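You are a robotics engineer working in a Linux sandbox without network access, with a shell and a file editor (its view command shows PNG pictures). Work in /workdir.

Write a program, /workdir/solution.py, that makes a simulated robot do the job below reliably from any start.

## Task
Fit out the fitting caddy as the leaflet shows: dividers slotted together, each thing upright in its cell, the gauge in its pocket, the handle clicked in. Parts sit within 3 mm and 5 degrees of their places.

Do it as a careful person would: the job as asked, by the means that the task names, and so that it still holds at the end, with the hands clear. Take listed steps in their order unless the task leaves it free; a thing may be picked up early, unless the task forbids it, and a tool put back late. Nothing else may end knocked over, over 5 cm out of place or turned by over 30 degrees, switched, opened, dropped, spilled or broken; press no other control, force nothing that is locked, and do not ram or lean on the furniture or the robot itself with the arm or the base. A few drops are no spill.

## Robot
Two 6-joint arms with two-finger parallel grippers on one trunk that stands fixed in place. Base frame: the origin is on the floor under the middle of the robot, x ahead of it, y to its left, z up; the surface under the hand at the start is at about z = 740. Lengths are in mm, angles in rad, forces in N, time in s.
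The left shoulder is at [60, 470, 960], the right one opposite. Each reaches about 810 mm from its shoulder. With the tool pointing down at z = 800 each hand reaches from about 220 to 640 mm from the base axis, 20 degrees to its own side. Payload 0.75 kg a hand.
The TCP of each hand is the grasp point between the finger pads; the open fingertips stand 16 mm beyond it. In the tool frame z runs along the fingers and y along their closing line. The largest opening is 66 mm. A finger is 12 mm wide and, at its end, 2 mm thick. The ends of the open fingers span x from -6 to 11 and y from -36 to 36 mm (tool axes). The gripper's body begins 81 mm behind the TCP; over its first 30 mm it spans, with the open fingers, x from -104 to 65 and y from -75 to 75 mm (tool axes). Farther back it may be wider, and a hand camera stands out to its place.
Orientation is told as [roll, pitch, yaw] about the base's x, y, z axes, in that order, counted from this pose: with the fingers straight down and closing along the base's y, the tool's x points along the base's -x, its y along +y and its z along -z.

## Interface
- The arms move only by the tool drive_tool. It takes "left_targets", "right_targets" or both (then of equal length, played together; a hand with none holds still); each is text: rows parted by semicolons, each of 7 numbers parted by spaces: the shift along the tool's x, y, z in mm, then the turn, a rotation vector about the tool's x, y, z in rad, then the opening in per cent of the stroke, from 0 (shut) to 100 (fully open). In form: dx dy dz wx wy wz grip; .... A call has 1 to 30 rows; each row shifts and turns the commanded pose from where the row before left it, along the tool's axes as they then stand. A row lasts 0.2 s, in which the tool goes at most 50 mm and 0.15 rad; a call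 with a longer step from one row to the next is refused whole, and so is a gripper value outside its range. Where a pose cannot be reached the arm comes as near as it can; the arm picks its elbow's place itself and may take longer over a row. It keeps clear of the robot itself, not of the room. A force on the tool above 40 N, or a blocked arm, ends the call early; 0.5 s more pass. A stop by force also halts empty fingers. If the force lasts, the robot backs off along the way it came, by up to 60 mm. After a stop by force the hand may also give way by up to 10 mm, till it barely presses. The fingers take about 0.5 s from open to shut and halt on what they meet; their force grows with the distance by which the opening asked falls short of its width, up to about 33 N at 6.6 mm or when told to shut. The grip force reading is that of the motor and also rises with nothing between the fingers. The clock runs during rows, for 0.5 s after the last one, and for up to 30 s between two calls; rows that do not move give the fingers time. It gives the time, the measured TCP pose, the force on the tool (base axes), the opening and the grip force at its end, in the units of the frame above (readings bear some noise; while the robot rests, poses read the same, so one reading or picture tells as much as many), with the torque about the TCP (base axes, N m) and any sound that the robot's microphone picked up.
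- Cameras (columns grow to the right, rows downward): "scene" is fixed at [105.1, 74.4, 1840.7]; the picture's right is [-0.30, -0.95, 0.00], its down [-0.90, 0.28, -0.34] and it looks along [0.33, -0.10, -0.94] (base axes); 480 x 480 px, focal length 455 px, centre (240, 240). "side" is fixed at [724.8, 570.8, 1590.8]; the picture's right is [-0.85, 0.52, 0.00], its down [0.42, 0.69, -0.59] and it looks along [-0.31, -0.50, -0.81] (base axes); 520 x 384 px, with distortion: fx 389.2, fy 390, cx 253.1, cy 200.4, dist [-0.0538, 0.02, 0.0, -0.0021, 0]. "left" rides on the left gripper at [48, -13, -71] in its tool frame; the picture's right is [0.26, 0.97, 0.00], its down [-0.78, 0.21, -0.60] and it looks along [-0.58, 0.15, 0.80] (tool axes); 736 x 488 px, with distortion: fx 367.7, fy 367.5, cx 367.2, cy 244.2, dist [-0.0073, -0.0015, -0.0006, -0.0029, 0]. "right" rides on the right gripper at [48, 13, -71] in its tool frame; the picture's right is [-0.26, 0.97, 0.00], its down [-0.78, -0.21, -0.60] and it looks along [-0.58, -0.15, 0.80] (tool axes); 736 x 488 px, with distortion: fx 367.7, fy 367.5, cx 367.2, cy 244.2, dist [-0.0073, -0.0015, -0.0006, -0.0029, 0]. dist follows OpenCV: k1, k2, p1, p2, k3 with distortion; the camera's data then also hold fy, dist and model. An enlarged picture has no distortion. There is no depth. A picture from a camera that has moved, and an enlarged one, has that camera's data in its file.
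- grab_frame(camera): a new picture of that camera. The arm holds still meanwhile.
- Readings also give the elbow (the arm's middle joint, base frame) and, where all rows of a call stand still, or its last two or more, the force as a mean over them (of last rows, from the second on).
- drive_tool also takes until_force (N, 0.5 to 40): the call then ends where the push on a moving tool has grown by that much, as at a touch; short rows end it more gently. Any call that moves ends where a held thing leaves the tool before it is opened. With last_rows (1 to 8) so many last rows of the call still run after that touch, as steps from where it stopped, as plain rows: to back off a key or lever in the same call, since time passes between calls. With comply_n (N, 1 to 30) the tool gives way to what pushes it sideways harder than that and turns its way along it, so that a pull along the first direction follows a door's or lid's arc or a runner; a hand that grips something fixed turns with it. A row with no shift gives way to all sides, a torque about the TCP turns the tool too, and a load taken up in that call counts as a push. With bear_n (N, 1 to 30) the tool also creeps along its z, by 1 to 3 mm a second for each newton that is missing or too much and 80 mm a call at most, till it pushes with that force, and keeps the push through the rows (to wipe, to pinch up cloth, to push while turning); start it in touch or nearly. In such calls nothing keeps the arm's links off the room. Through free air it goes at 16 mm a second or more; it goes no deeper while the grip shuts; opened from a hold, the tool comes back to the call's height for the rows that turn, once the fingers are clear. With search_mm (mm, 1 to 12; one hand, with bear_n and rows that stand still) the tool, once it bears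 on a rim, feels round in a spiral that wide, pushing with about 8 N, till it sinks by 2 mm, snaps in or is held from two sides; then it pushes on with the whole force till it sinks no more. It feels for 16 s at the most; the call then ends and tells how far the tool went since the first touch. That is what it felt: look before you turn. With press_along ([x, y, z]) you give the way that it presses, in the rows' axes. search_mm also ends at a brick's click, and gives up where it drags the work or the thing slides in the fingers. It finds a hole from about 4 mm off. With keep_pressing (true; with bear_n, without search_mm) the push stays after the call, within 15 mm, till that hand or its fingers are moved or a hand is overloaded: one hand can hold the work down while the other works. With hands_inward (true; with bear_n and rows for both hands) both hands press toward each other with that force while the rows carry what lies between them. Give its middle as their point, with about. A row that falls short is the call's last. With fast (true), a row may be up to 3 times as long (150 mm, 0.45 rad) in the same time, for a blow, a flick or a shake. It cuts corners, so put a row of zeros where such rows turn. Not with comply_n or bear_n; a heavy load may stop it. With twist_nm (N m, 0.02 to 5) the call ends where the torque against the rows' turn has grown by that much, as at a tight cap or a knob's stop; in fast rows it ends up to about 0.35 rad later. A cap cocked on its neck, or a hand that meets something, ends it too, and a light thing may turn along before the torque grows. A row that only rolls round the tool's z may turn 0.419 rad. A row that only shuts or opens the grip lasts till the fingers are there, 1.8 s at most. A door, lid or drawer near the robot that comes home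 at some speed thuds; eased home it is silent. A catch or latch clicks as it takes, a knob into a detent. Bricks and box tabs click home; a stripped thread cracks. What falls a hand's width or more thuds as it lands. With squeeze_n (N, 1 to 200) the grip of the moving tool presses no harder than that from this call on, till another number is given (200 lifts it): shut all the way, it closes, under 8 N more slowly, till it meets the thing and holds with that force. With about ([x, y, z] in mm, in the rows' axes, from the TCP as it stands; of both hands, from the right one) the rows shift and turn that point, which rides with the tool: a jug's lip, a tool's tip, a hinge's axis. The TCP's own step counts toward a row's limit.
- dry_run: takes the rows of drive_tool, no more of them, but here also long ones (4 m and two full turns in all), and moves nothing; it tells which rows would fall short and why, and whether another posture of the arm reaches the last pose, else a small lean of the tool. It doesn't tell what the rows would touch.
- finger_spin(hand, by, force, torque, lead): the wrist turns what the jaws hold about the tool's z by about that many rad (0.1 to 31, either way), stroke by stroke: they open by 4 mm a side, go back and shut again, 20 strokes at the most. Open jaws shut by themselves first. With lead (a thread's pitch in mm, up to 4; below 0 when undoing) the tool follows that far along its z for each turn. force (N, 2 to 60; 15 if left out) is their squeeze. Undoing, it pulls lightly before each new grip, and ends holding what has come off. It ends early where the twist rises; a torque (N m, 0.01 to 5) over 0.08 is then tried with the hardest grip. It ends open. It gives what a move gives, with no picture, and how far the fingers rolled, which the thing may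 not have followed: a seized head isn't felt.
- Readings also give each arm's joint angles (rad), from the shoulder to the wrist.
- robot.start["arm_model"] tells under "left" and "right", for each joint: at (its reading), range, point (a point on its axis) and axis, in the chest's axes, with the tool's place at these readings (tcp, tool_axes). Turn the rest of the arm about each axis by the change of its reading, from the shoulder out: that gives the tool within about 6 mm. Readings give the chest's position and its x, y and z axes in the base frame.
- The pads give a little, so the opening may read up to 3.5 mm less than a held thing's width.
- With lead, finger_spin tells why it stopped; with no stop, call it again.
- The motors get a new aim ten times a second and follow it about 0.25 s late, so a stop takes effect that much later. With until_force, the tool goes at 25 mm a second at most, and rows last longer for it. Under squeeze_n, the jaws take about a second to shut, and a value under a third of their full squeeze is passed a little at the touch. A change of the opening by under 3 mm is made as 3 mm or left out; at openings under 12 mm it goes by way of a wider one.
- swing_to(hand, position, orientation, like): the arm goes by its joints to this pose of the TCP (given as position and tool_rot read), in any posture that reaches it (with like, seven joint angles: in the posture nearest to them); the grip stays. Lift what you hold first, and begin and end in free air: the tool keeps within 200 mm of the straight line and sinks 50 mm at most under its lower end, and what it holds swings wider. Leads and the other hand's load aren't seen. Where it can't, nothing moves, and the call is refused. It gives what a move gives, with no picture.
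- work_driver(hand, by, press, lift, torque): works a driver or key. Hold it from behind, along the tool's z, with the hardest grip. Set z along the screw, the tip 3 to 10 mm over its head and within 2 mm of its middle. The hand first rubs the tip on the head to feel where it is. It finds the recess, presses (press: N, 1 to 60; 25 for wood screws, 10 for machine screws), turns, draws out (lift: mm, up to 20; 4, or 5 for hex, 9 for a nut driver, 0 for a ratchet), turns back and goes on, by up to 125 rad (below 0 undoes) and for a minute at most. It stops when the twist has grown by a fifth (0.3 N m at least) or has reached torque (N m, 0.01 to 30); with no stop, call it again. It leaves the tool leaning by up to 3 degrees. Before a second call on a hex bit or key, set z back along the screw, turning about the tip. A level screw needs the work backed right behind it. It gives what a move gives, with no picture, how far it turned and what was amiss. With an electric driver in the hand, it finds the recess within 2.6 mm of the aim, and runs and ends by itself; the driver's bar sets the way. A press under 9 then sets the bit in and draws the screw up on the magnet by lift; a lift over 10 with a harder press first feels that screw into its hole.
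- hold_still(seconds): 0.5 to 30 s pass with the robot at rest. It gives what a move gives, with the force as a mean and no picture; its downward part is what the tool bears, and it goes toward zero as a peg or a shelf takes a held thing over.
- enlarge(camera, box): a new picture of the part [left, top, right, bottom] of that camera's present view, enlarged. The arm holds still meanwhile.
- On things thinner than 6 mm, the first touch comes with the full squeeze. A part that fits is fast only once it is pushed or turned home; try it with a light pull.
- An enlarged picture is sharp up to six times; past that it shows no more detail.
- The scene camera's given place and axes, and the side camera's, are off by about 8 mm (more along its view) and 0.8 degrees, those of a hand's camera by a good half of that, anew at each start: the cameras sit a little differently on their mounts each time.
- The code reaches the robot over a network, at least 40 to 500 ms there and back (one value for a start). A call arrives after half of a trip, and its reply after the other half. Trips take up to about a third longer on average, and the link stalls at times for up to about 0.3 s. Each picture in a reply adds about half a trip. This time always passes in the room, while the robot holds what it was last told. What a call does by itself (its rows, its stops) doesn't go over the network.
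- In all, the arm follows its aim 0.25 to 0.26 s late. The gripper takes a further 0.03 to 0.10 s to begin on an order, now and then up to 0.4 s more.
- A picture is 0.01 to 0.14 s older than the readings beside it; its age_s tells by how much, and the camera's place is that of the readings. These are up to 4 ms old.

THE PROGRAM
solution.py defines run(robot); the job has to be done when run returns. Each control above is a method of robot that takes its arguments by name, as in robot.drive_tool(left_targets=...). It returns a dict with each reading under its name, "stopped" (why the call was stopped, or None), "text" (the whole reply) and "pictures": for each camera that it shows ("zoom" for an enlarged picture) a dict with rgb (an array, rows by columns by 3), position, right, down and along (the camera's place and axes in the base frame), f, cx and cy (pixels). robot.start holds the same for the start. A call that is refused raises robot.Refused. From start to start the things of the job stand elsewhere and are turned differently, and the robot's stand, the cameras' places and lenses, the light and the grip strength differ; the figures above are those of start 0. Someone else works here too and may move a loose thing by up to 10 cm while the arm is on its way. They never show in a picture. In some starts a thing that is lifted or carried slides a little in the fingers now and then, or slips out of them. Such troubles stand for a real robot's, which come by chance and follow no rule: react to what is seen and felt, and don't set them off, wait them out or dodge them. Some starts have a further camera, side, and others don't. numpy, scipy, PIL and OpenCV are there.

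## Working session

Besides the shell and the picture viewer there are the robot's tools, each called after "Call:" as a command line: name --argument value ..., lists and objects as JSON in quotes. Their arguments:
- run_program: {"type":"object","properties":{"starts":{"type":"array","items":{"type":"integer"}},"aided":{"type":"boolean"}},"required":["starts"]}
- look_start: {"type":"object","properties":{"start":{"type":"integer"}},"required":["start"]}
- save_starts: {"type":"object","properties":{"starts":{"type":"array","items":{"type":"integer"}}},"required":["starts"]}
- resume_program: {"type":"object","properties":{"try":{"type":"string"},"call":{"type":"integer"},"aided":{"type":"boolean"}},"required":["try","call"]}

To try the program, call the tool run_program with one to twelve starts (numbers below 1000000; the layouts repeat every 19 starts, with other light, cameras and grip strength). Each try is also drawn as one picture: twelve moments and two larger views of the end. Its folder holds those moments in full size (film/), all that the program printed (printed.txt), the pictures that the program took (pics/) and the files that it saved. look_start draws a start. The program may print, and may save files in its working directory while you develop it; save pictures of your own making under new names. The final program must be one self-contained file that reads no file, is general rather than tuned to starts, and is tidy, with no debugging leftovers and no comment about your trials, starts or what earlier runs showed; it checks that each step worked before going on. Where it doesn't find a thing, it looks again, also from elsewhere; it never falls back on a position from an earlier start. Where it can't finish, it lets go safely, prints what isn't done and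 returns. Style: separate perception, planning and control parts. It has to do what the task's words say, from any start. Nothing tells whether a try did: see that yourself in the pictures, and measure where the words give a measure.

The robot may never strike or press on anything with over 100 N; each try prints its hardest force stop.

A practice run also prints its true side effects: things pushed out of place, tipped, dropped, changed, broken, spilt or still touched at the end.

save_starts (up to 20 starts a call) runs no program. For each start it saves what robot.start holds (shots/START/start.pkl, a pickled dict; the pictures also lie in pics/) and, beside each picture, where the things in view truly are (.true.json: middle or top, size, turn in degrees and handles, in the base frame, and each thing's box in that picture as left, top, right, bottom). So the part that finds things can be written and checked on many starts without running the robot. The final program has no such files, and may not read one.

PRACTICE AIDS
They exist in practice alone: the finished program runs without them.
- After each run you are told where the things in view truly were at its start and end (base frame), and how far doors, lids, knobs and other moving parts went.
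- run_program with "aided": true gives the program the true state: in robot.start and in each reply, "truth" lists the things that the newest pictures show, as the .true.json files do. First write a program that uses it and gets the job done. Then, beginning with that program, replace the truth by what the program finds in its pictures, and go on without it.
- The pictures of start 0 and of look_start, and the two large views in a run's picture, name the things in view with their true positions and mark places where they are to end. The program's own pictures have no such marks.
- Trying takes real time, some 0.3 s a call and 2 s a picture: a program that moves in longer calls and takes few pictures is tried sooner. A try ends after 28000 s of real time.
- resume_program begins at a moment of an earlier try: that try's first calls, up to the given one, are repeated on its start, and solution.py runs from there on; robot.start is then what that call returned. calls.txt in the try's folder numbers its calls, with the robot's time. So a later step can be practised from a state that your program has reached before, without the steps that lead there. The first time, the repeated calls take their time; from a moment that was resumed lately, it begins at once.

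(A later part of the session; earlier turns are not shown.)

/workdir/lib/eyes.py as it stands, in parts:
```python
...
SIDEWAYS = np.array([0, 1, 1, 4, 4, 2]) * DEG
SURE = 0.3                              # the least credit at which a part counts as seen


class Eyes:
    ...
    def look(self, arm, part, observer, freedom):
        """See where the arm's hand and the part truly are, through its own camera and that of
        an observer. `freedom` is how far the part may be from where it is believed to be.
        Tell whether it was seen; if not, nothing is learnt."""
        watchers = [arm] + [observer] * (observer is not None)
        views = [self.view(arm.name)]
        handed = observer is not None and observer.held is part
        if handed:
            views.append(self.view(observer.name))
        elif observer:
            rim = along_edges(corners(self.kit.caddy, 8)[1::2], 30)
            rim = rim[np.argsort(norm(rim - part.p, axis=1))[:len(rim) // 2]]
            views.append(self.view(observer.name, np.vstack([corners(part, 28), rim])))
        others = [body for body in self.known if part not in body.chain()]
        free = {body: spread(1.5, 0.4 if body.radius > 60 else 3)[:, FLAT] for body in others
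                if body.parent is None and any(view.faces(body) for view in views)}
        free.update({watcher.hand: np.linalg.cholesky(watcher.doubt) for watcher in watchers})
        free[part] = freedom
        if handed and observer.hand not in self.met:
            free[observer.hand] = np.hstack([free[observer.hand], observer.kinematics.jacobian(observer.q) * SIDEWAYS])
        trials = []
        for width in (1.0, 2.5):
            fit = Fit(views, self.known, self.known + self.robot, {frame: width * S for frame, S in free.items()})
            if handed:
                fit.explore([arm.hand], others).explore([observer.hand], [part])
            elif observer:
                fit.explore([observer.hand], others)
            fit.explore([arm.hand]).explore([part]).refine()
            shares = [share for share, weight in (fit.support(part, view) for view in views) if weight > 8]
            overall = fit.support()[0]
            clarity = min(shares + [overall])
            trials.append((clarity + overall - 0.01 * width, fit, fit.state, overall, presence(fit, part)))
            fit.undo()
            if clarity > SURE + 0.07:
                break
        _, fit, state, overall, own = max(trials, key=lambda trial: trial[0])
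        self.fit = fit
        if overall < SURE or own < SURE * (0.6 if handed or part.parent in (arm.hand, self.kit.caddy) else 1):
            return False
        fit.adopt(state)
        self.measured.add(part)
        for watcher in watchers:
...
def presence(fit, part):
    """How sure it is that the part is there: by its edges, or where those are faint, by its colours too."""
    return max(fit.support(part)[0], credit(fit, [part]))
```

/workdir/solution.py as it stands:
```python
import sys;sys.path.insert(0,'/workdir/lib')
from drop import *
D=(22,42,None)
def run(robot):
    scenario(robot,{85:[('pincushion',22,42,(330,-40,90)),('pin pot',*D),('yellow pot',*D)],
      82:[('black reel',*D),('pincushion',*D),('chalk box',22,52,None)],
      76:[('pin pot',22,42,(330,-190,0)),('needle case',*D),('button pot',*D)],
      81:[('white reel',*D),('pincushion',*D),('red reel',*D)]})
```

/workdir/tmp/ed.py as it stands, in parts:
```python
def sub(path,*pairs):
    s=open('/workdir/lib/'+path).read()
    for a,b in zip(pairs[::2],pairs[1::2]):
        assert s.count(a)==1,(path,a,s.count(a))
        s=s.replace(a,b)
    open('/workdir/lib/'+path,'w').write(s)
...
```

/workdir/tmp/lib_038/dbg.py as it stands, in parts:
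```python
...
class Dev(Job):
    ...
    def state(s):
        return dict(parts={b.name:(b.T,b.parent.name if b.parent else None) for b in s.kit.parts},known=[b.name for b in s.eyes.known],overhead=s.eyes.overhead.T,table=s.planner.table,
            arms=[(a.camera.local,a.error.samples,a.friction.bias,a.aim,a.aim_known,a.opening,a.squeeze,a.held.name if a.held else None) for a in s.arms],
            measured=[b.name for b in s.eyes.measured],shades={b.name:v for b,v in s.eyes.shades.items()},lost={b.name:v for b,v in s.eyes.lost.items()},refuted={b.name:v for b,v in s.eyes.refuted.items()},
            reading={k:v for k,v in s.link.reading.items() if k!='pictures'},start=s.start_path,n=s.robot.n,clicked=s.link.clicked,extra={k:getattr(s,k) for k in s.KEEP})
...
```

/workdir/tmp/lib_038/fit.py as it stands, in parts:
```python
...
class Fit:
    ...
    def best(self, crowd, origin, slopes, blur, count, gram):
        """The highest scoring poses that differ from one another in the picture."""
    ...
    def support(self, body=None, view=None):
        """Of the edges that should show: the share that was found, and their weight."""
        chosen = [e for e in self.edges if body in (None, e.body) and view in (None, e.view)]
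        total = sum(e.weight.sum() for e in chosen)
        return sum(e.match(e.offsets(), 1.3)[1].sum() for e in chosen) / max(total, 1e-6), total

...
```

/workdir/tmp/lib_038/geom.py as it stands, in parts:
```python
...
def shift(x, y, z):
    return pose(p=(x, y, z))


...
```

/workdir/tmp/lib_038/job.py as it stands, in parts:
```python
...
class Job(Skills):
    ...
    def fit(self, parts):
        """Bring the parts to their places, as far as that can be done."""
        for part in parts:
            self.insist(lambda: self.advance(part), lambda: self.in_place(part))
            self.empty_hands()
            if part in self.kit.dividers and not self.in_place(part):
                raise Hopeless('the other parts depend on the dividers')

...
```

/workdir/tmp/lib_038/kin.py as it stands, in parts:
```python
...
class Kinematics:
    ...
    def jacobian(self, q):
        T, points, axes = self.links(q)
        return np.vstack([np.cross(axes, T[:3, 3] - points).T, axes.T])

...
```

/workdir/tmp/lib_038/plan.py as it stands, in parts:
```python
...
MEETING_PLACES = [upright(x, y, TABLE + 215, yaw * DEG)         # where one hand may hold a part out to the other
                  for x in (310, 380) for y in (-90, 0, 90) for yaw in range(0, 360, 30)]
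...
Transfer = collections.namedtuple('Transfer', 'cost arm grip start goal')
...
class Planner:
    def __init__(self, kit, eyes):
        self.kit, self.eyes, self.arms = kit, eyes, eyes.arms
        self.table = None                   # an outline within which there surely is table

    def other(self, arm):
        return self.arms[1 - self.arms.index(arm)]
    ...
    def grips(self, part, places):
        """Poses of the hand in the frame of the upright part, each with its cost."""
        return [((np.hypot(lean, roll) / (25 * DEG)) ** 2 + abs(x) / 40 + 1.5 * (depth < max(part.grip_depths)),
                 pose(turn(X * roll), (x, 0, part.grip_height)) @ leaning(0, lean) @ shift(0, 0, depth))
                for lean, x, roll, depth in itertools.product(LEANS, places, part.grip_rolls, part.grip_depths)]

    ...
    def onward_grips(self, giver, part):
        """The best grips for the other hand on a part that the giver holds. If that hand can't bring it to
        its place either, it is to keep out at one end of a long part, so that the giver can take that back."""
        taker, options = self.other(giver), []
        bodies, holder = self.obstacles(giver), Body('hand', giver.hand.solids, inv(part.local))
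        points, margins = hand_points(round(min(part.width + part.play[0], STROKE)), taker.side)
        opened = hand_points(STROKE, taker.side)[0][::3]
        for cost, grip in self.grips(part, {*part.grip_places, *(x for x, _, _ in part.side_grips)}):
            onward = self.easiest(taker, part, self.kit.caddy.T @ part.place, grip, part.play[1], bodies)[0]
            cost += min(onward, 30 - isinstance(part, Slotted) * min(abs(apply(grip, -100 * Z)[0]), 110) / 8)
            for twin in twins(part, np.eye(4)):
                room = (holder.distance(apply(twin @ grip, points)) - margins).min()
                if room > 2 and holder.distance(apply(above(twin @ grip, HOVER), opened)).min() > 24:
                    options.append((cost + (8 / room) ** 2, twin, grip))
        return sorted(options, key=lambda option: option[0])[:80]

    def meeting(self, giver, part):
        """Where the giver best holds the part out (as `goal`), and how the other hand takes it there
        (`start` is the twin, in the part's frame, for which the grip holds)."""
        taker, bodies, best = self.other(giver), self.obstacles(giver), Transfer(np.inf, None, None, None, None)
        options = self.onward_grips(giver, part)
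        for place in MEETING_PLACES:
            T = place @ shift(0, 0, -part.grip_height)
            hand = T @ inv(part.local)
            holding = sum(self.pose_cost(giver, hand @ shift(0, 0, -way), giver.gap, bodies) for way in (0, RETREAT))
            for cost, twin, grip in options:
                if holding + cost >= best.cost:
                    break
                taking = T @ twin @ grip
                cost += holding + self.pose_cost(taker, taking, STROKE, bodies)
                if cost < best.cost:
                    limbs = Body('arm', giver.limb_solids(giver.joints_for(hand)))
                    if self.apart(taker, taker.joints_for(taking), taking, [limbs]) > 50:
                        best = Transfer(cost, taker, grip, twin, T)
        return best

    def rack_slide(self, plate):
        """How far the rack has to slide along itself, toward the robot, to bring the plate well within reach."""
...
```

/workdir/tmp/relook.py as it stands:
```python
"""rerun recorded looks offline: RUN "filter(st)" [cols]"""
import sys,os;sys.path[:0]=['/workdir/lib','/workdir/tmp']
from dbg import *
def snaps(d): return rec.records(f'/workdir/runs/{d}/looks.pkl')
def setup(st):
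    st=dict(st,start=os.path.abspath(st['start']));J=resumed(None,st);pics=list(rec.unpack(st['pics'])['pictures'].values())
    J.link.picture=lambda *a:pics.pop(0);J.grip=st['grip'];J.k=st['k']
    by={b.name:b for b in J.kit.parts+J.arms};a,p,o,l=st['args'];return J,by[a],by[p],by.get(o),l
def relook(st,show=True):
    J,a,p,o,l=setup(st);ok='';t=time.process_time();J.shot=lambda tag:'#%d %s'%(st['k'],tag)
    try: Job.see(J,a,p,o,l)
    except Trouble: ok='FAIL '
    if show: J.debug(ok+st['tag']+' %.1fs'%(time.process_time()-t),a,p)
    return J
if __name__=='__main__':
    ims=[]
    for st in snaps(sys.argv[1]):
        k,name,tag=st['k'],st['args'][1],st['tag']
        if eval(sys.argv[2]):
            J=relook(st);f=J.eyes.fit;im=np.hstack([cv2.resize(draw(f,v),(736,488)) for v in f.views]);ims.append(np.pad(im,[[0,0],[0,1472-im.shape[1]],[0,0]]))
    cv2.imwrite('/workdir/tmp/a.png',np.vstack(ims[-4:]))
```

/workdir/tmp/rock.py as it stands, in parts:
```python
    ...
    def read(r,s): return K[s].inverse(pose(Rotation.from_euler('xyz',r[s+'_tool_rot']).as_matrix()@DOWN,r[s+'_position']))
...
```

View /workdir/tmp/a85.png

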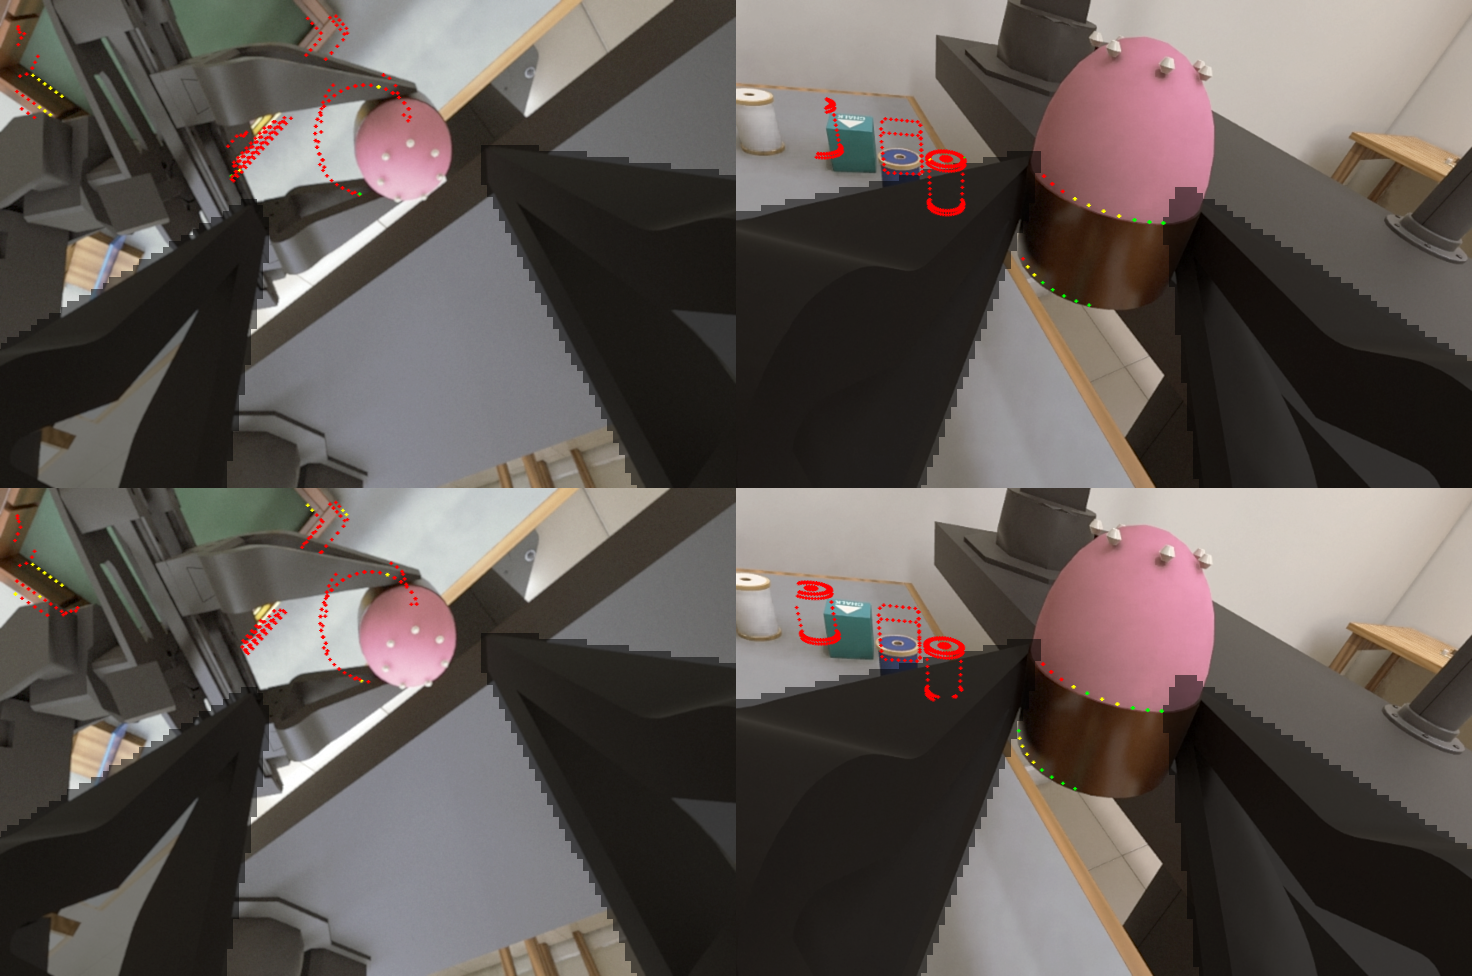

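View /workdir/tmp/a.png

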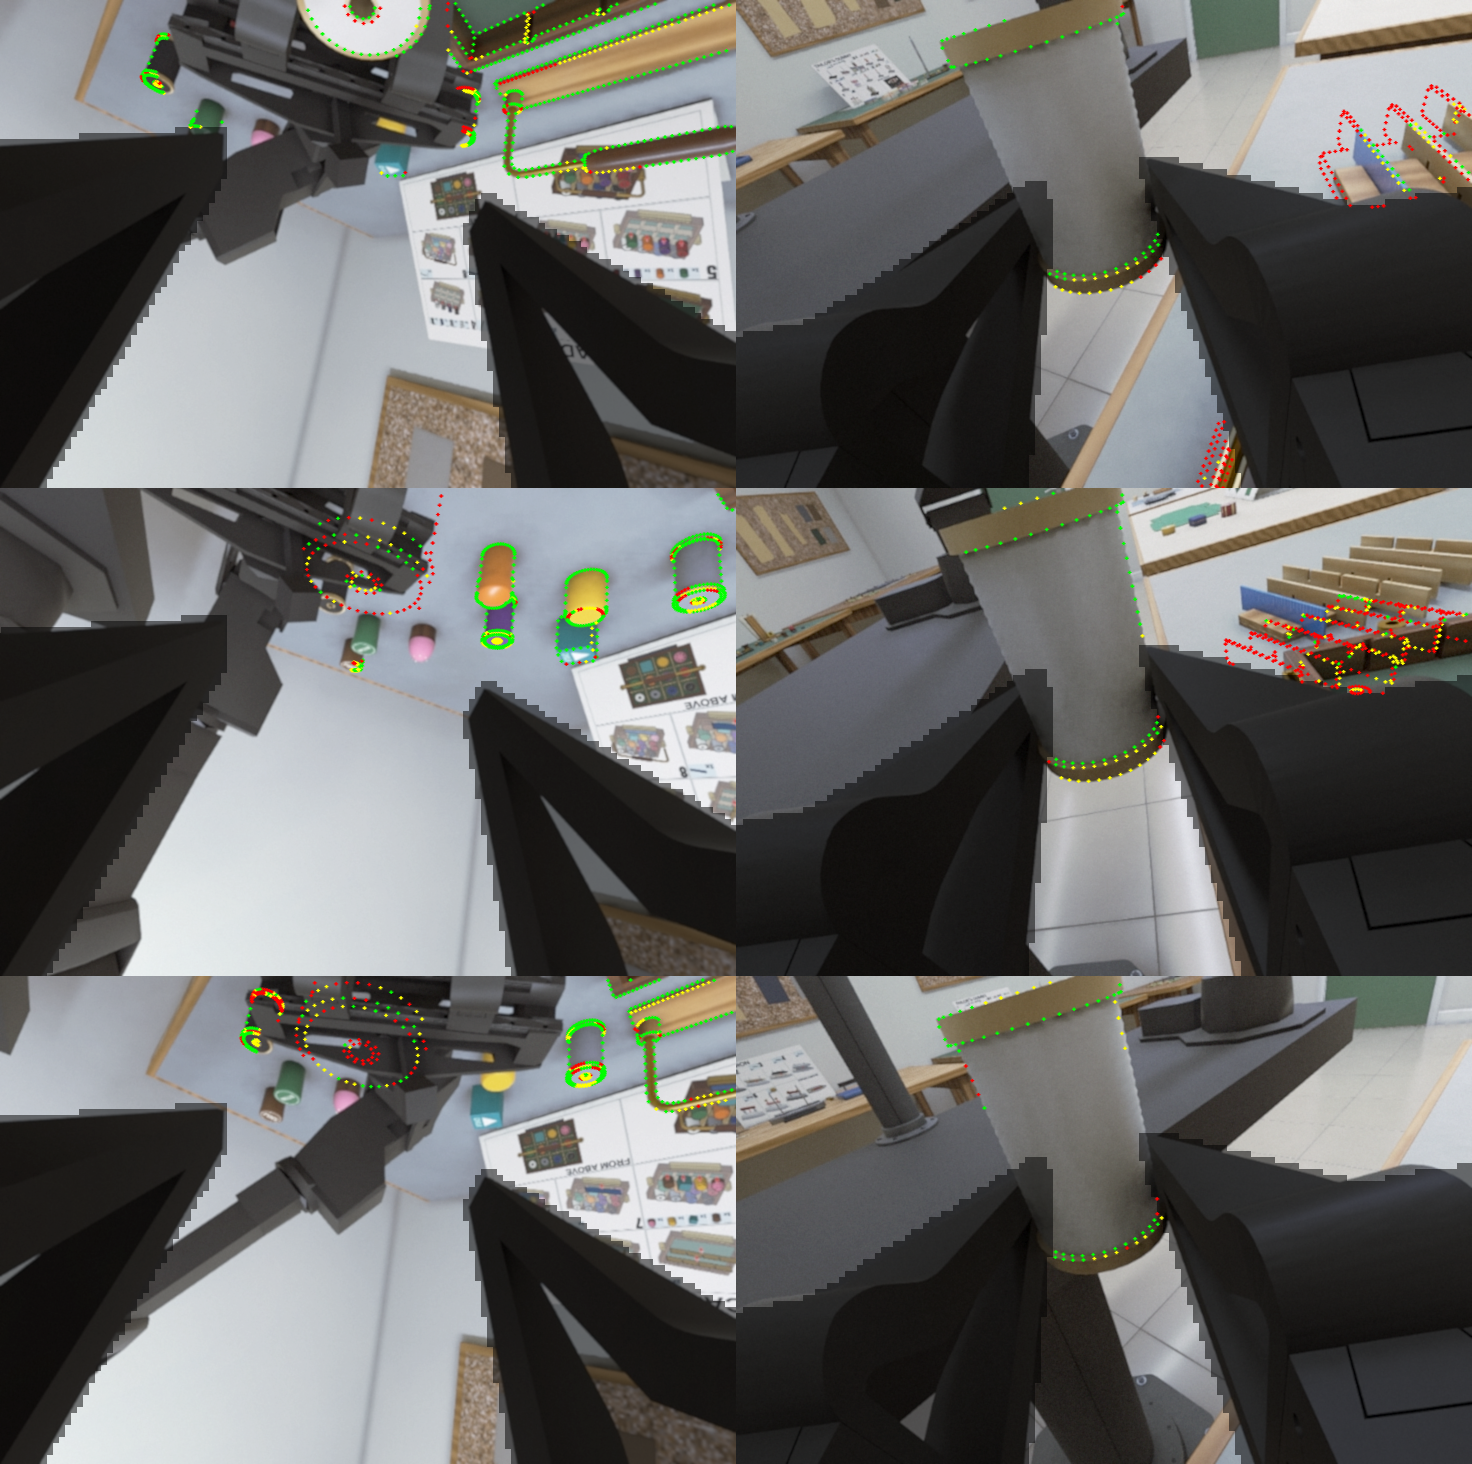

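```bash
cd /workdir && export OMP_NUM_THREADS=1; cp tmp/lib_038/eyes.py lib/eyes.py; cd tmp && python - <<'E'
from ed import *
sub('eyes.py',"""        free[part] = freedom
        trials = []
""","""        free[part] = freedom
        if handed:
            free[observer.hand] = np.hstack([free[observer.hand], observer.kinematics.jacobian(observer.q) * SIDEWAYS])
        trials = []
""",
"""            trials.append((clarity + overall - 0.01 * width, fit, fit.state, overall, presence(fit, part)))
""","""            if handed:
                overall = fit.support(part, views[0])[0]
            print('TRIAL',width,np.round(shares,2),round(overall,2),round(fit.support()[0],2),part.p.round(),np.round([norm(fit.state[c]) for f,c in fit.columns.items() if f in (arm.hand,observer.hand,part)],1))
            trials.append((clarity + overall - 0.01 * width, fit, fit.state, overall, presence(fit, part)))
""",
"""SURE = 0.3 ""","""SIDEWAYS = np.array([0, 1, 1, 4, 4, 2]) * DEG       # how much more the joints may be off while a hand holds a part out
SURE = 0.3 """)
E
cd ..; (timeout 250 python tmp/relook.py 038_start85 "k in (6,7,8,9)" > tmp/r85.txt 2>&1; cp tmp/a.png tmp/a85.png) ; timeout 250 python tmp/relook.py 038_start81 "k in (5,6,7,9)"; cat tmp/r85.txt; ls -d runs/03[0-9]*; grep -l MEETING runs/0[23]*/printed.txt
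```

```text
TRIAL 1.0 [0.21 0.56] 0.21 0.38 [387.   1. 916.] [2.4 0.9 0.6]
TRIAL 2.5 [0.6  0.53] 0.6 0.5 [372.   1. 897.] [0.9 0.9 0.2]
  #5 appro83 1.6s sup 0.60/0.53 all 0.62/0.24 [-45.1   8.8 -37.4  -3.2   6.3  -4. ]
TRIAL 1.0 [0.14 0.44] 0.14 0.38 [378.   1. 937.] [0.5 0.8 0.9]
TRIAL 2.5 [0.17 0.51] 0.17 0.4 [383.   5. 919.] [0.2 0.6 0.7]
  #6 FAIL appro94 1.3s sup 0.00/0.43 all 0.33/0.14 [-136.3  -99.5  185.7   -1.1   -1.7   -0. ]
TRIAL 1.0 [0.2  0.51] 0.2 0.4 [306. -90. 917.] [0.7 0.7 1.2]
TRIAL 2.5 [0.23 0.52] 0.23 0.39 [304. -91. 916.] [0.4 0.4 0.6]
  #7 FAIL appro83 1.4s sup 0.00/0.31 all 0.28/0.11 [ -35.6 -223.9  162.2   -0.2    0.2    0. ]
TRIAL 1.0 [0.21 0.55] 0.21 0.48 [316. -92. 940.] [0.6 0.5 0.5]
TRIAL 2.5 [0.23 0.55] 0.23 0.47 [320. -88. 942.] [0.5 0.4 0.3]
  #9 FAIL appro83 1.1s sup 0.04/0.43 all 0.19/0.43 [ -88.3 -197.5  193.2    1.4    0.4   -0. ]
TRIAL 1.0 [0.58 0.67] 0.58 0.22 [295.  -1. 915.] [1.2 2.1 1.1]
TRIAL 2.5 [0.55 0.68] 0.55 0.25 [292.   5. 916.] [0.8 1.1 1.4]
  #6 appro83 0.9s sup 0.58/0.67 all 0.40/0.12 [  6.9 -16.5 -50.5  -4.    2.7  -2.4]
TRIAL 1.0 [0.56 0.7 ] 0.56 0.23 [294.  -2. 915.] [1.1 1.9 1. ]
TRIAL 2.5 [0.36 0.73] 0.36 0.21 [289.   5. 895.] [0.4 1.2 0.5]
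  #7 appro83 0.9s sup 0.56/0.70 all 0.41/0.12 [  7.6 -17.6 -50.8  -3.4   2.1  -2. ]
TRIAL 1.0 [0.54 0.72] 0.54 0.32 [292.   0. 915.] [0.9 1.7 1.1]
TRIAL 2.5 [0.51 0.67] 0.51 0.22 [289.   2. 911.] [0.7 1.7 1.2]
  #8 appro83 0.9s sup 0.54/0.72 all 0.40/0.27 [ 12.  -15.1 -51.8  -1.3  -1.4  -4.5]
TRIAL 1.0 [0.6  0.73] 0.6 0.3 [292.  -0. 919.] [1.  1.8 0.7]
TRIAL 2.5 [0.31 0.7 ] 0.31 0.2 [283.   6. 890.] [0.7 1.1 0.7]
  #9 appro83 0.9s sup 0.60/0.73 all 0.44/0.19 [  7.6 -15.4 -49.4  -2.3   1.5  -4.5]
runs/030_start0
runs/030_start10
runs/030_start13
runs/030_start4
runs/030_start7
runs/030_start8
runs/031_start38
runs/031_start47
runs/031_start48
runs/031_start49
runs/031_start50
runs/031_start51
runs/031_start53
runs/031_start54
runs/031_start55
runs/031_start65
runs/032_start0
runs/032_start2
runs/032_start57
runs/032_start59
runs/032_start60
runs/032_start61
runs/032_start62
runs/032_start64
runs/032_start66
runs/032_start7
runs/033_start7
runs/034_start0
runs/035_start57
runs/035_start67
runs/035_start68
runs/035_start69
runs/035_start70
runs/035_start71
runs/035_start72
runs/035_start73
runs/035_start74
runs/035_start75
runs/036_start76
runs/036_start77
runs/036_start78
runs/036_start79
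runs/036_start80
runs/036_start81
runs/036_start82
runs/036_start83
runs/036_start84
runs/036_start85
runs/037_start74
runs/038_start76
runs/038_start81
runs/038_start82
runs/038_start85
runs/030_start13/printed.txt
runs/032_start0/printed.txt
runs/032_start2/printed.txt
runs/032_start61/printed.txt
runs/032_start66/printed.txt
runs/032_start7/printed.txt
runs/033_start7/printed.txt
runs/034_start0/printed.txt
runs/038_start81/printed.txt
runs/038_start82/printed.txt
runs/038_start85/printed.txt
```

```bash
cd /workdir && export OMP_NUM_THREADS=1; cat > tmp/q2.py <<'E'
import sys;sys.path[:0]=['/workdir/lib','/workdir/tmp']
from relook import *
for run in sys.argv[1:]:
    try: sts=list(snaps(run))
    except Exception as e: print(run,'no',e);continue
    for st in sts:
        if st['args'][2] and 'appro' in st['tag']:
            try:
                print(run,st['args']);relook(st)
            except Exception as e: print('err',repr(e)[:100])
E
(timeout 200 python tmp/q2.py 030_start13 032_start0 032_start2 032_start61 033_start7 > tmp/q2a.txt 2>&1 &); timeout 200 python tmp/q2.py 032_start66 032_start7 034_start0 038_start82 > tmp/q2b.txt 2>&1; sleep 5; cat tmp/q2a.txt tmp/q2b.txt | cut -c1-130
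```

```text
030_start13 ('left', 'needle case', 'right', 2.0)
TRIAL 1.0 [0.71 0.21] 0.71 0.56 [322. -89. 915.] [0.5 1.3 0.7]
TRIAL 2.5 [0.41 0.43] 0.41 0.51 [324. -90. 907.] [0.2 0.6 0.5]
  #5 appro78 1.8s sup 0.71/0.21 all 0.68/0.23 [ -7.  -12.1 -42.5  -0.3  -2.6  -1.6]
030_start13 ('left', 'needle case', 'right', 0.6)
TRIAL 1.0 [0.74 0.09] 0.74 0.57 [323. -90. 913.] [0.8 0.6 0.5]
TRIAL 2.5 [0.74 0.43] 0.74 0.58 [323. -89. 913.] [0.5 0.4 1.3]
  #6 appro89 1.0s sup 0.74/0.43 all 0.68/0.35 [-1.5 -0.8 -2.5 -1.   0.3 -0.9]
030_start13 ('left', 'chalk box', 'right', 2.0)
TRIAL 1.0 [0.85 0.57] 0.85 0.7 [311.  -3. 917.] [0.4 0.4 1.4]
  #15 appro78 0.8s sup 0.85/0.57 all 0.71/0.57 [-10.7   0.  -43.5  -0.8   1.   -0.1]
030_start13 ('left', 'chalk box', 'right', 0.6)
TRIAL 1.0 [0.74 0.3 ] 0.74 0.67 [311.  -2. 916.] [0.5 0.4 0.2]
TRIAL 2.5 [0.73 0.31] 0.73 0.67 [311.  -2. 916.] [0.4 0.3 0.3]
  #16 appro89 1.1s sup 0.74/0.30 all 0.68/0.30 [-0.3  1.3 -0.8  0.5  0.6 -0.2]
032_start0 ('right', 'long divider 1', 'left', 2.0)
TRIAL 1.0 [0.54 0.5 ] 0.54 0.49 [307.  -2. 956.] [1.2 1.5 2.3]
  #5 appro78 0.5s sup 0.54/0.50 all 0.54/0.35 [ -3.3   3.8 -27.2   5.3  -3.8   0.3]
032_start0 ('right', 'long divider 1', 'left', 0.6)
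TRIAL 1.0 [0.47 0.33] 0.47 0.48 [306.  -0. 947.] [0.5 1.1 2.7]
TRIAL 2.5 [0.61 0.43] 0.61 0.5 [308.  -1. 936.] [0.4 1.3 1.9]
  #6 appro89 0.9s sup 0.61/0.43 all 0.58/0.28 [-1.5  4.4  2.8  7.8  2.7  0.9]
032_start2 ('right', 'handle', 'left', 2.0)
TRIAL 1.0 [0.65 0.69] 0.65 0.64 [308.  88. 859.] [1.2 0.3 1.1]
  #6 appro78 0.6s sup 0.65/0.69 all 0.64/0.64 [-12.9  -5.2 -42.2  -1.   -0.5  -1. ]
032_start2 ('right', 'handle', 'left', 0.6)
TRIAL 1.0 [0.55 0.68] 0.55 0.62 [309.  88. 859.] [0.6 0.2 1.7]
  #7 appro89 0.5s sup 0.55/0.68 all 0.61/0.63 [ 0.1  0.6  2.2 -0.3  0.2  0.3]
032_start2 ('right', 'handle', 'left', 0.6)
TRIAL 1.0 [0.54 0.68] 0.54 0.61 [309.  88. 859.] [0.7 0.2 1.6]
  #8 appro89 0.5s sup 0.54/0.68 all 0.60/0.63 [ 0.5  0.6  2.6 -0.3  0.3  0.3]
032_start2 ('right', 'handle', 'left', 0.6)
TRIAL 1.0 [0.54 0.68] 0.54 0.62 [309.  88. 859.] [0.5 0.2 1.6]
  #9 appro89 0.5s sup 0.54/0.68 all 0.61/0.63 [ 0.6  0.6  2.9 -0.3  0.3  0.3]
032_start61 ('left', 'pincushion', 'right', 2.0)
TRIAL 1.0 [0.55 0.38] 0.55 0.44 [310.   0. 922.] [0.7 0.6 1.5]
  #115 appro78 0.4s sup 0.55/0.38 all 0.46/0.38 [ -2.5   1.3 -39.3   3.8   0.6  -0. ]
032_start61 ('left', 'pincushion', 'right', 0.6)
TRIAL 1.0 [0.56 0.32] 0.56 0.47 [309.  -1. 918.] [0.4 0.5 0.8]
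TRIAL 2.5 [0.6  0.42] 0.6 0.5 [309.  -2. 919.] [0.3 0.7 1.2]
  #116 appro89 0.7s sup 0.60/0.42 all 0.52/0.42 [-0.5 -0.9  1.7  2.2  3.1  0.9]
032_start61 ('left', 'pincushion', 'right', 0.6)
TRIAL 1.0 [0.56 0.31] 0.56 0.47 [310.  -1. 919.] [0.3 0.4 0.9]
TRIAL 2.5 [0.6  0.45] 0.6 0.5 [309.  -2. 920.] [0.5 0.8 1.1]
  #117 appro89 0.7s sup 0.60/0.45 all 0.51/0.45 [-0.7 -0.9  1.8  2.3  3.5  0.8]
033_start7 ('right', 'short divider 1', 'left', 2.0)
TRIAL 1.0 [0.73 0.72] 0.73 0.64 [310.   2. 948.] [0.7 1.  0.8]
  #3 appro79 0.8s sup 0.73/0.72 all 0.64/0.72 [  7.2  -3.6 -29.9  -0.    3.   -2. ]
033_start7 ('right', 'short divider 1', 'left', 0.6)
TRIAL 1.0 [0.72 0.73] 0.72 0.65 [310.   1. 939.] [0.5 0.3 1.2]
  #4 appro90 0.5s sup 0.72/0.73 all 0.65/0.73 [-1.1  0.2  1.5 -0.2  0.3 -0.3]
033_start7 ('left', 'short divider 1', 'right', 2.0)
TRIAL 1.0 [0.63 0.78] 0.63 0.67 [310. -91. 935.] [0.7 0.2 1.5]
  #5 appro79 1.0s sup 0.63/0.78 all 0.67/0.67 [ -9.   -0.9 -45.7  -0.3  -0.1  -0. ]
033_start7 ('left', 'short divider 1', 'right', 0.6)
TRIAL 1.0 [0.64 0.56] 0.64 0.66 [310. -91. 935.] [0.3 0.2 2.5]
  #6 appro90 0.8s sup 0.64/0.56 all 0.68/0.63 [-0.1  0.1  0.9 -0.2 -0.5  0.2]
032_start66 ('left', 'black reel', 'right', 2.0)
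TRIAL 1.0 [0.72 0.51] 0.72 0.58 [314.   1. 913.] [1.  0.7 0.8]
  #45 appro78 0.9s sup 0.72/0.51 all 0.60/0.49 [  3.2  -6.2 -37.8   0.9  -0.3  -1.9]
032_start66 ('left', 'black reel', 'right', 0.6)
TRIAL 1.0 [0.64 0.4 ] 0.64 0.54 [314.   1. 913.] [0.4 0.5 0.9]
  #46 appro89 0.8s sup 0.64/0.40 all 0.55/0.47 [ 0.6 -1.   2.   0.2  0.4 -0.2]
032_start66 ('left', 'black reel', 'right', 0.6)
TRIAL 1.0 [0.64 0.38] 0.64 0.53 [314.   1. 913.] [0.5 0.1 0.7]
  #47 appro89 0.7s sup 0.64/0.38 all 0.55/0.46 [ 0.5 -1.   2.4  0.2  0.3 -0. ]
032_start66 ('left', 'black reel', 'right', 0.6)
TRIAL 1.0 [0.64 0.38] 0.64 0.53 [314.   1. 913.] [0.4 0.2 0.9]
  #48 appro89 0.8s sup 0.64/0.38 all 0.55/0.45 [-0.3 -0.4 -0.2 -0.1 -0.3 -0.1]
032_start7 ('right', 'short divider 2', 'left', 2.0)
TRIAL 1.0 [0.57 0.38] 0.57 0.58 [381.  -5. 937.] [0.5 0.6 1. ]
  #34 appro78 0.9s sup 0.57/0.38 all 0.60/0.52 [ 19.4   2.4 -37.5   1.4   0.2  -0.9]
032_start7 ('right', 'short divider 2', 'left', 0.6)
TRIAL 1.0 [0.69 0.37] 0.69 0.63 [378.  -1. 937.] [0.6 0.5 1.3]
TRIAL 2.5 [0.7  0.43] 0.7 0.58 [380.  -5. 933.] [0.4 1.3 1.1]
  #35 appro89 1.2s sup 0.70/0.43 all 0.65/0.40 [2.9 0.9 0.6 1.1 1.8 0.3]
032_start7 ('left', 'short divider 2', 'right', 2.0)
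TRIAL 1.0 [0.61 0.65] 0.61 0.54 [312. -92. 936.] [0.7 1.1 0.9]
  #36 appro78 0.9s sup 0.61/0.65 all 0.66/0.28 [ -5.1   1.1 -45.4   0.   -0.8   0.2]
032_start7 ('left', 'short divider 2', 'right', 0.6)
TRIAL 1.0 [0.66 0.59] 0.66 0.48 [312. -93. 936.] [0.7 0.8 2. ]
  #37 appro89 0.8s sup 0.66/0.59 all 0.68/0.13 [ 4.9 -0.1  0.  -0.2  0.3 -0.1]
032_start7 ('right', 'short divider 3', 'left', 2.0)
TRIAL 1.0 [0.55 0.44] 0.55 0.58 [310.  89. 938.] [0.1 0.1 0.6]
  #50 appro78 0.9s sup 0.55/0.44 all 0.56/0.61 [ 15.8   1.1 -40.3   0.4   0.   -1.3]
032_start7 ('right', 'short divider 3', 'left', 0.6)
TRIAL 1.0 [0.7 0.4] 0.7 0.59 [310.  89. 938.] [0.5 0.3 1.5]
  #51 appro89 0.7s sup 0.70/0.40 all 0.57/0.61 [-0.1  0.1 -0.7 -0.  -0.2 -0. ]
032_start7 ('left', 'short divider 3', 'right', 2.0)
TRIAL 1.0 [0.62 0.72] 0.62 0.57 [312. -91. 931.] [0.7 0.5 0.9]
  #52 appro78 0.9s sup 0.62/0.72 all 0.66/0.37 [-12.2   0.7 -51.6  -0.    1.3   0.3]
032_start7 ('left', 'short divider 3', 'right', 0.6)
TRIAL 1.0 [0.68 0.71] 0.68 0.68 [311. -91. 929.] [0.3 0.3 2.2]
  #53 appro89 0.8s sup 0.68/0.71 all 0.68/0.68 [-0.6 -0.6 -0.7 -0.   0.1  0. ]
034_start0 ('right', 'short divider 1', 'left', 2.0)
TRIAL 1.0 [0.5  0.63] 0.5 0.59 [309.  -1. 934.] [0.4 0.5 1.6]
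  #1 appro79 0.6s sup 0.50/0.63 all 0.57/0.62 [-12.    0.3 -47.4   0.8   1.1   0.6]
034_start0 ('right', 'short divider 1', 'left', 0.6)
TRIAL 1.0 [0.52 0.23] 0.52 0.58 [309.  -2. 935.] [0.4 0.4 0.5]
TRIAL 2.5 [0.53 0.6 ] 0.53 0.59 [310.  -2. 933.] [0.2 0.2 2.3]
  #2 appro90 1.2s sup 0.53/0.60 all 0.58/0.62 [ 0.  -0.4 -1.4  0.2  0.5  0.2]
038_start82 ('left', 'chalk box', 'right', 2.0)
TRIAL 1.0 [0.71 0.29] 0.71 0.56 [315.  -0. 916.] [0.5 0.6 0.4]
TRIAL 2.5 [0.71 0.3 ] 0.71 0.53 [315.  -0. 916.] [0.2 0.2 0.4]
  #23 appro83 1.8s sup 0.71/0.29 all 0.57/0.54 [  3.1   1.3 -45.9  -0.5   0.6  -0.2]
038_start82 ('left', 'chalk box', 'right', 0.6)
TRIAL 1.0 [0.76 0.37] 0.76 0.57 [314.  -1. 917.] [0.2 0.3 0.3]
  #24 appro94 0.6s sup 0.76/0.37 all 0.57/0.59 [ 0.2  0.6  1.2 -0.2  0.1 -0.3]
```

```bash
cd /workdir && export OMP_NUM_THREADS=1; cd tmp && python - <<'E'
from ed import *
import re
s=open('/workdir/lib/eyes.py').read()
s=re.sub(r"            print\('TRIAL'.*\n","",s)
open('/workdir/lib/eyes.py','w').write(s)
sub('eyes.py',"""            overall = fit.support()[0]
            clarity = min(shares + [overall])
            if handed:
                overall = fit.support(part, views[0])[0]
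""","""            overall = (fit.support(part, views[0]) if handed else fit.support())[0]
            clarity = min(shares + [overall])
""",
"""SIDEWAYS = np.array([0, 1, 1, 4, 4, 2]) * DEG       # how much more the joints may be off while a hand holds a part out
SURE = 0.3                              # the least credit at which a part counts as seen
""","""SURE = 0.3                              # the least credit at which a part counts as seen
SIDEWAYS = np.array([0, 1, 1, 4, 4, 2]) * DEG       # further doubt in the joints of an arm that holds a part out
""")
sub('plan.py',"""        self.table = None                   # an outline within which there surely is table
""","""        self.table = None                   # an outline within which there surely is table
        self.meeting_places = collections.deque(MEETING_PLACES)
""",
"""        for cost, grip in self.grips(part, {*part.grip_places, *(x for x, _, _ in part.side_grips)}):
""","""        for cost, grip in self.grips(part, {*part.grip_places, *(x for x, _, _ in part.side_grips)}):
            if part in self.kit.things and grip[2, 2] > -np.cos(25 * DEG):      # it would be out of the taker's sight
                continue
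""",
"""        (`start` is the twin, in the part's frame, for which the grip holds).\"\"\"""",
"""        (`start` is the twin, in the part's frame, for which the grip holds). Places aren't used twice running.\"\"\"""",
"""        for place in MEETING_PLACES:
            T = place @ shift(0, 0, -part.grip_height)
""","""        for place in MEETING_PLACES:
            T = place @ shift(0, 0, -part.grip_height)
            if any(np.allclose(T, earlier) for earlier in self.meetings[-3:]):
                continue
""",
"""                        best = Transfer(cost, taker, grip, twin, T)
        return best
""","""                        best = Transfer(cost, taker, grip, twin, T)
        self.meetings += [best.goal] * (best.arm is not None)
        return best
""",
"""        self.meeting_places = collections.deque(MEETING_PLACES)
""","""        self.meetings = []                  # where parts have been held out
""")
E
cd ..; sed -n 1,60p lib/dbg.py; cat build.py; cat tmp/mock3.py | head -50
```

```text
"""Development only."""
import os,sys;os.environ['OMP_NUM_THREADS']='1'
from job import *
from dev import draw,mont,time
import rec,pickle,traceback
S=np.array([1,1,1,57.3,57.3,57.3])
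class Dev(Job):
    LIMIT=4500
    KEEP=('rack_drawn','troubled');TRIES=7
    def __init__(s,robot):
        if not isinstance(robot,rec.Replay): robot=rec.Recorder(robot)
        super().__init__(robot);s.robot=robot;s.k=0;s.start_path=os.path.abspath('rec.pkl');os.makedirs('dbg',exist_ok=True);s.direct=True;s.grip=np.eye(4)
        nt=s.planner.next_transfer;pic=s.link.picture;s.pics=[];s.snap=True;s.t0=time.time()
        def picture(*a):
            if time.time()-s.t0>s.LIMIT: raise rec.End('watchdog')
            s.pics=s.pics[-9:]+[pic(*a)];return s.pics[-1]
        s.link.picture=picture
        def next_transfer(part):
            s.way,s.direct=way,direct=nt(part);g=way.grip
            if way.arm: print(part.name,way.arm.name,'direct' if direct else 'HANDOVER','cost %.1f lean %.0f'%(way.cost,np.degrees(np.arccos(-(way.start@g)[2,2]))*np.sign(g[0,2]+1e-6)),apply(g,PADS).round(),'cpu %.0f t %.0f'%(time.process_time(),s.link.reading['t']),flush=True)
            return way,direct
        s.planner.next_transfer=next_transfer;mt=s.planner.meeting;g0=s.eyes.guesses
        def meeting(giver,part):
            t=time.time();w=mt(giver,part);s.direct=True
            print('MEETING',part.name,giver.name,'cost %.1f'%w.cost,*([w.goal[:3,3],'yaw %.0f'%(yaw_of(w.goal)/DEG),'pads',apply(w.start@w.grip,PADS).round(),'z',(w.start@w.grip)[:3,2]] if w.arm else []),'%.0fs'%(time.time()-t),flush=True)
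            return w
        s.planner.meeting=meeting
    def shot(s,tag):
        f=s.eyes.fit;s.k+=1
        cv2.imwrite('dbg/%03d.jpg'%s.k,np.hstack([cv2.resize(draw(f,v),(736,488)) for v in f.views]),[cv2.IMWRITE_JPEG_QUALITY,85])
        return '#%d c%d %s'%(s.k,s.robot.n,tag)
    def approach(s,arm,part,grip): s.grip=grip;super().approach(arm,part,grip)
    def see(s,arm,part,observer=None,loose=1.0):
        fr=sys._getframe(1);fr=fr.f_back if fr.f_code.co_name in('measure','see') else fr;tag=fr.f_code.co_name[:5]+str(fr.f_lineno)
        st=s.state();s.pics=[]
        try: super().see(arm,part,observer,loose)
        finally:
            s.debug(tag,arm,part);st.update(k=s.k,tag=tag,args=(arm.name,part.name,observer and observer.name,loose),pics=rec.pack({'pictures':dict(enumerate(s.pics))}),grip=s.grip)
            if s.snap: pickle.dump(st,open('looks.pkl','ab'))
    def debug(s,tag,arm,part):
        f=s.eyes.fit;o=s.shot(tag)+' sup '+'/'.join('%.2f'%f.support(part,v)[0] for v in f.views)+' all '+'/'.join('%.2f'%f.support(None,v)[0] for v in f.views)
        if part.place is None: print(' ',o);return
        goal=s.kit.caddy.T@part.place if s.direct or s.way.goal is None else s.way.goal;P=shift(*apply(s.grip,PADS))
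        e=twist_between(np.eye(4),inv(part.T@s.grip)@arm.hand.T) if tag[:5]=='appro' else misplacement(part,goal)
        if arm.held: o+=' gap %.1f sl %s'%(arm.gap,(twist_between(inv(s.grip)@P,part.local@P)*S).round(1))
        print(' ',o,(e*S).round(1),flush=True)
    def slide_rack(s,d): print('SLIDE RACK',d);super().slide_rack(d)
    def review(s):
        old={b:b.T for b in s.eyes.known};print('REVIEW c%d'%s.robot.n);super().review()
        for b in s.kit.parts:
            if b not in s.eyes.known: print('   missing',b.name)
            elif b not in old or b.parent is None and norm(b.p-old[b][:3,3])>4: print('   found',b.name,b.parent and b.parent.name,b.p.round(),'x',b.T[:3,0],'z',b.T[:3,2],'tilt %.0f'%(tilt_of(b.T)/DEG),'moved',round(norm(b.p-old[b][:3,3])) if b in old else '?')
    def inspect(s):
        super().inspect();f=s.eyes.fit;print('INSPECT',s.shot(''),'caddy %.2f'%f.support(s.kit.caddy)[0])
        for p in s.kit.steps:
            if p in f.targets: print('   %-16s %.2f %4.0f'%(p.name,*f.support(p)),(misplacement(p,s.kit.caddy.T@p.place)*S).round(1),'' if s.in_place(p) else 'NOT IN PLACE')
    def insist(s,*a):
        n=s.robot.n;r=super().insist(*a)
        if s.robot.n>n: s.save()
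        return r
"""Concatenate the library into a self-contained solution.py; with --dev [body of run] the logging is added."""
import re,sys
dev='--dev' in sys.argv
out=['''"""Fits out the fitting caddy as its leaflet shows: dividers, things, gauge and handle.

The parts are found by fitting models of them to the overhead camera's pictures. The arms are soft
and read their poses only roughly, so every grip and every placing is measured through the cameras on
the hands, and corrected, before the next step begins.

In order: models (geometry, the kit, the arms), perception, planning, control, and the job itself.
"""
''']
for name in 'geom solids parts kin fit find eyes plan arm job'.split():
    s=open(f'/workdir/lib/{name}.py').read()
    s=re.sub(r'^from \w+ import \*\n','',s)
    if not dev: s=s.replace('        self.fit = fit\n','').replace('self.fit = fit.refine()','fit.refine()')
    out.append(s.rstrip('\n')+'\n\n')
if dev:
    out.append(open('/workdir/lib/rec.py').read())
    d=open('/workdir/lib/dev.py').read();out.append(d[d.index('np.set_printoptions'):d.index('def shape_step')])
    s=open('/workdir/lib/dbg.py').read().replace('from job import *\n','').replace('from dev import draw,mont,time\n','').replace('import rec,','import ')
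    out.append(re.sub(r'\brec\.(?=[A-Z]|pack)','',s))
    out.append('def run(robot):\n    main(robot)\n')
open('/workdir/solution.py','w').write(''.join(out).rstrip('\n')+'\n')
"""lying parts, ideal robot; tells the least distance between the arms"""
import sys,os;sys.path[:0]=[os.environ.get('LIB','/workdir/lib'),'/workdir/tmp']
import job
from mock import *
rng=np.random.default_rng(int(sys.argv[3]) if len(sys.argv)>3 else 1)
for n in eval(sys.argv[1]):
    J=Mock(n);J.out=[];J.survey();J.eyes.glance=lambda:True;K=J.kit
    for a in J.arms:
        def follow(p,f,a=a,old=a.follow):
            o=J.planner.other(a)
            if sys._getframe(1).f_code.co_name=='run':
                P=hand_points(round(a.gap),a.side)[0][::3]
                d=min(min(b.distance(apply(a.kinematics.forward(q),P)).min() for b in (o.hand,o.limbs)) for q in p)
                if d<25: J.out.append('!%s%.0f'%(a.name[0],d))
            old(p,f)
        a.follow=follow
    pa=J.put_aside;J.put_aside=lambda arm:(J.out.append('ASIDE'),setattr(J,'last',arm.held),pa(arm),J.out.append('tilt%.0f'%(tilt_of(J.last.T)/DEG)),J.eyes.known.append(J.last))
    sd=J.set_down;J.set_down=lambda a,p,s,pl:(J.out.append('cell' if s else 'table'),sd(a,p,s,pl))
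    for k,p in enumerate(K.steps):
        if k in eval(sys.argv[2]):
            J.eyes.forget(p);c=p.p
            if p in K.things:
                if rng.random()<.5: c=J.planner.free_spots(p)[rng.integers(3)][:3,3]
                p.T=upright(*c[:2],TABLE,rng.uniform(0,6.3))@p.rests[-1]
            else:
                s=rng.choice([0,np.pi]);p.T=upright(*c[:2],TABLE,yaw_of(p.T)+s)@shift(0,-p.height/2-2,0)@p.rests[-1]
            r=lay(p,[K.rack,K.stand,K.caddy],p.p+1000*Z);J.eyes.known.append(p);J.out=[];t=time.time();c=p.p
            with contextlib.redirect_stdout(io.StringIO()):
                for i in range(7):
                    if not J.in_place(p) and p in J.eyes.known: J.advance(p)
            print(n,p.name,c[:2].round(),' '.join(J.out),J.in_place(p),'%.0fs'%(time.time()-t),flush=True)
        p.ride(K.caddy);p.local=p.place;J.eyes.measured.add(p)
        if p not in J.eyes.known: J.eyes.known.append(p)
        for a in J.arms: a.held=None
```

```bash
cd /workdir; export OMP_NUM_THREADS=1; grep -n "meetings\|SIDEWAYS\|TRIAL\|taker's sight" lib/*.py; (timeout 100 python tmp/mock3.py "[3]" "[5,9,12,14]" 1 > tmp/m3a.txt 2>&1 &); timeout 100 python tmp/mock3.py "[9]" "[6,10,13,15]" 2; cat tmp/m3a.txt; python build.py; awk 'length>120' solution.py; python -m pyflakes solution.py 2>&1 | head; python -c "import solution"; wc -l solution.py
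```

```text
lib/eyes.py:9:SIDEWAYS = np.array([0, 1, 1, 4, 4, 2]) * DEG       # further doubt in the joints of an arm that holds a part out
lib/eyes.py:194:            free[observer.hand] = np.hstack([free[observer.hand], observer.kinematics.jacobian(observer.q) * SIDEWAYS])
lib/plan.py:45:        self.meetings = []                  # where parts have been held out
lib/plan.py:183:            if part in self.kit.things and grip[2, 2] > -np.cos(25 * DEG):      # it would be out of the taker's sight
lib/plan.py:200:            if any(np.allclose(T, earlier) for earlier in self.meetings[-3:]):
lib/plan.py:213:        self.meetings += [best.goal] * (best.arm is not None)
9 blue reel [289. -20.] r>90/1 l90/1 cell True 3s
9 purple reel [322. -29.] r>90/1 l90/1 cell True 3s
9 pincushion [ 591. -292.] r>102/1 l102/1s cell True 4s
9 chalk box [358. -25.] r>90/0 l90/0 cell True 2s
/workdir/tmp/mock3.py:15: UserWarning: Gimbal lock detected. Setting third angle to zero since it is not possible to uniquely determine all angles.
  old(p,f)
/workdir/lib/arm.py:218: UserWarning: Gimbal lock detected. Setting third angle to zero since it is not possible to uniquely determine all angles.
  self.drive([self.kinematics.inverse(self.aim)] * 3)
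3 black reel [ 548. -379.] r>90/1 l90/1 cell True 3s
3 red reel [ 326. -145.] r>90/1 l90/1 cell True 3s
3 button pot [303. -99.] r>90/0 l90/0 cell True 3s
python3.13: No module named pyflakes
2472 solution.py
/workdir/tmp/mock3.py:15: UserWarning: Gimbal lock detected. Setting third angle to zero since it is not possible to uniquely determine all angles.
  old(p,f)
/workdir/lib/arm.py:218: UserWarning: Gimbal lock detected. Setting third angle to zero since it is not possible to uniquely determine all angles.
  self.drive([self.kinematics.inverse(self.aim)] * 3)
```

```bash
cd /workdir && cp solution.py tmp/solution_039_clean.py && cp -r lib tmp/lib_039 && cat tmp/m3a.txt | tail -3; grep -n "self.fit\b" solution.py; grep -n "print(" solution.py
```

```text
3 red reel [ 326. -145.] r>90/1 l90/1 cell True 3s
3 button pot [303. -99.] r>90/0 l90/0 cell True 3s
3 yellow pot [293. -79.] r>90/0 l90/0 cell True 5s
2454:        self.fit(kit.dividers + kit.things)
2456:        self.fit(kit.things)
2458:        self.fit([kit.gauge, kit.handle])
2460:        self.fit(kit.things + [kit.gauge, kit.handle])
2259:                print(f'Giving up a step: {trouble}.')
2262:                print(f'Trying again: {trouble}.')
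2468:        print(f'Stopping: {trouble}.')
2472:    print(f'Not in place: {", ".join(undone)}.' if undone else 'The caddy is fitted out.')
```

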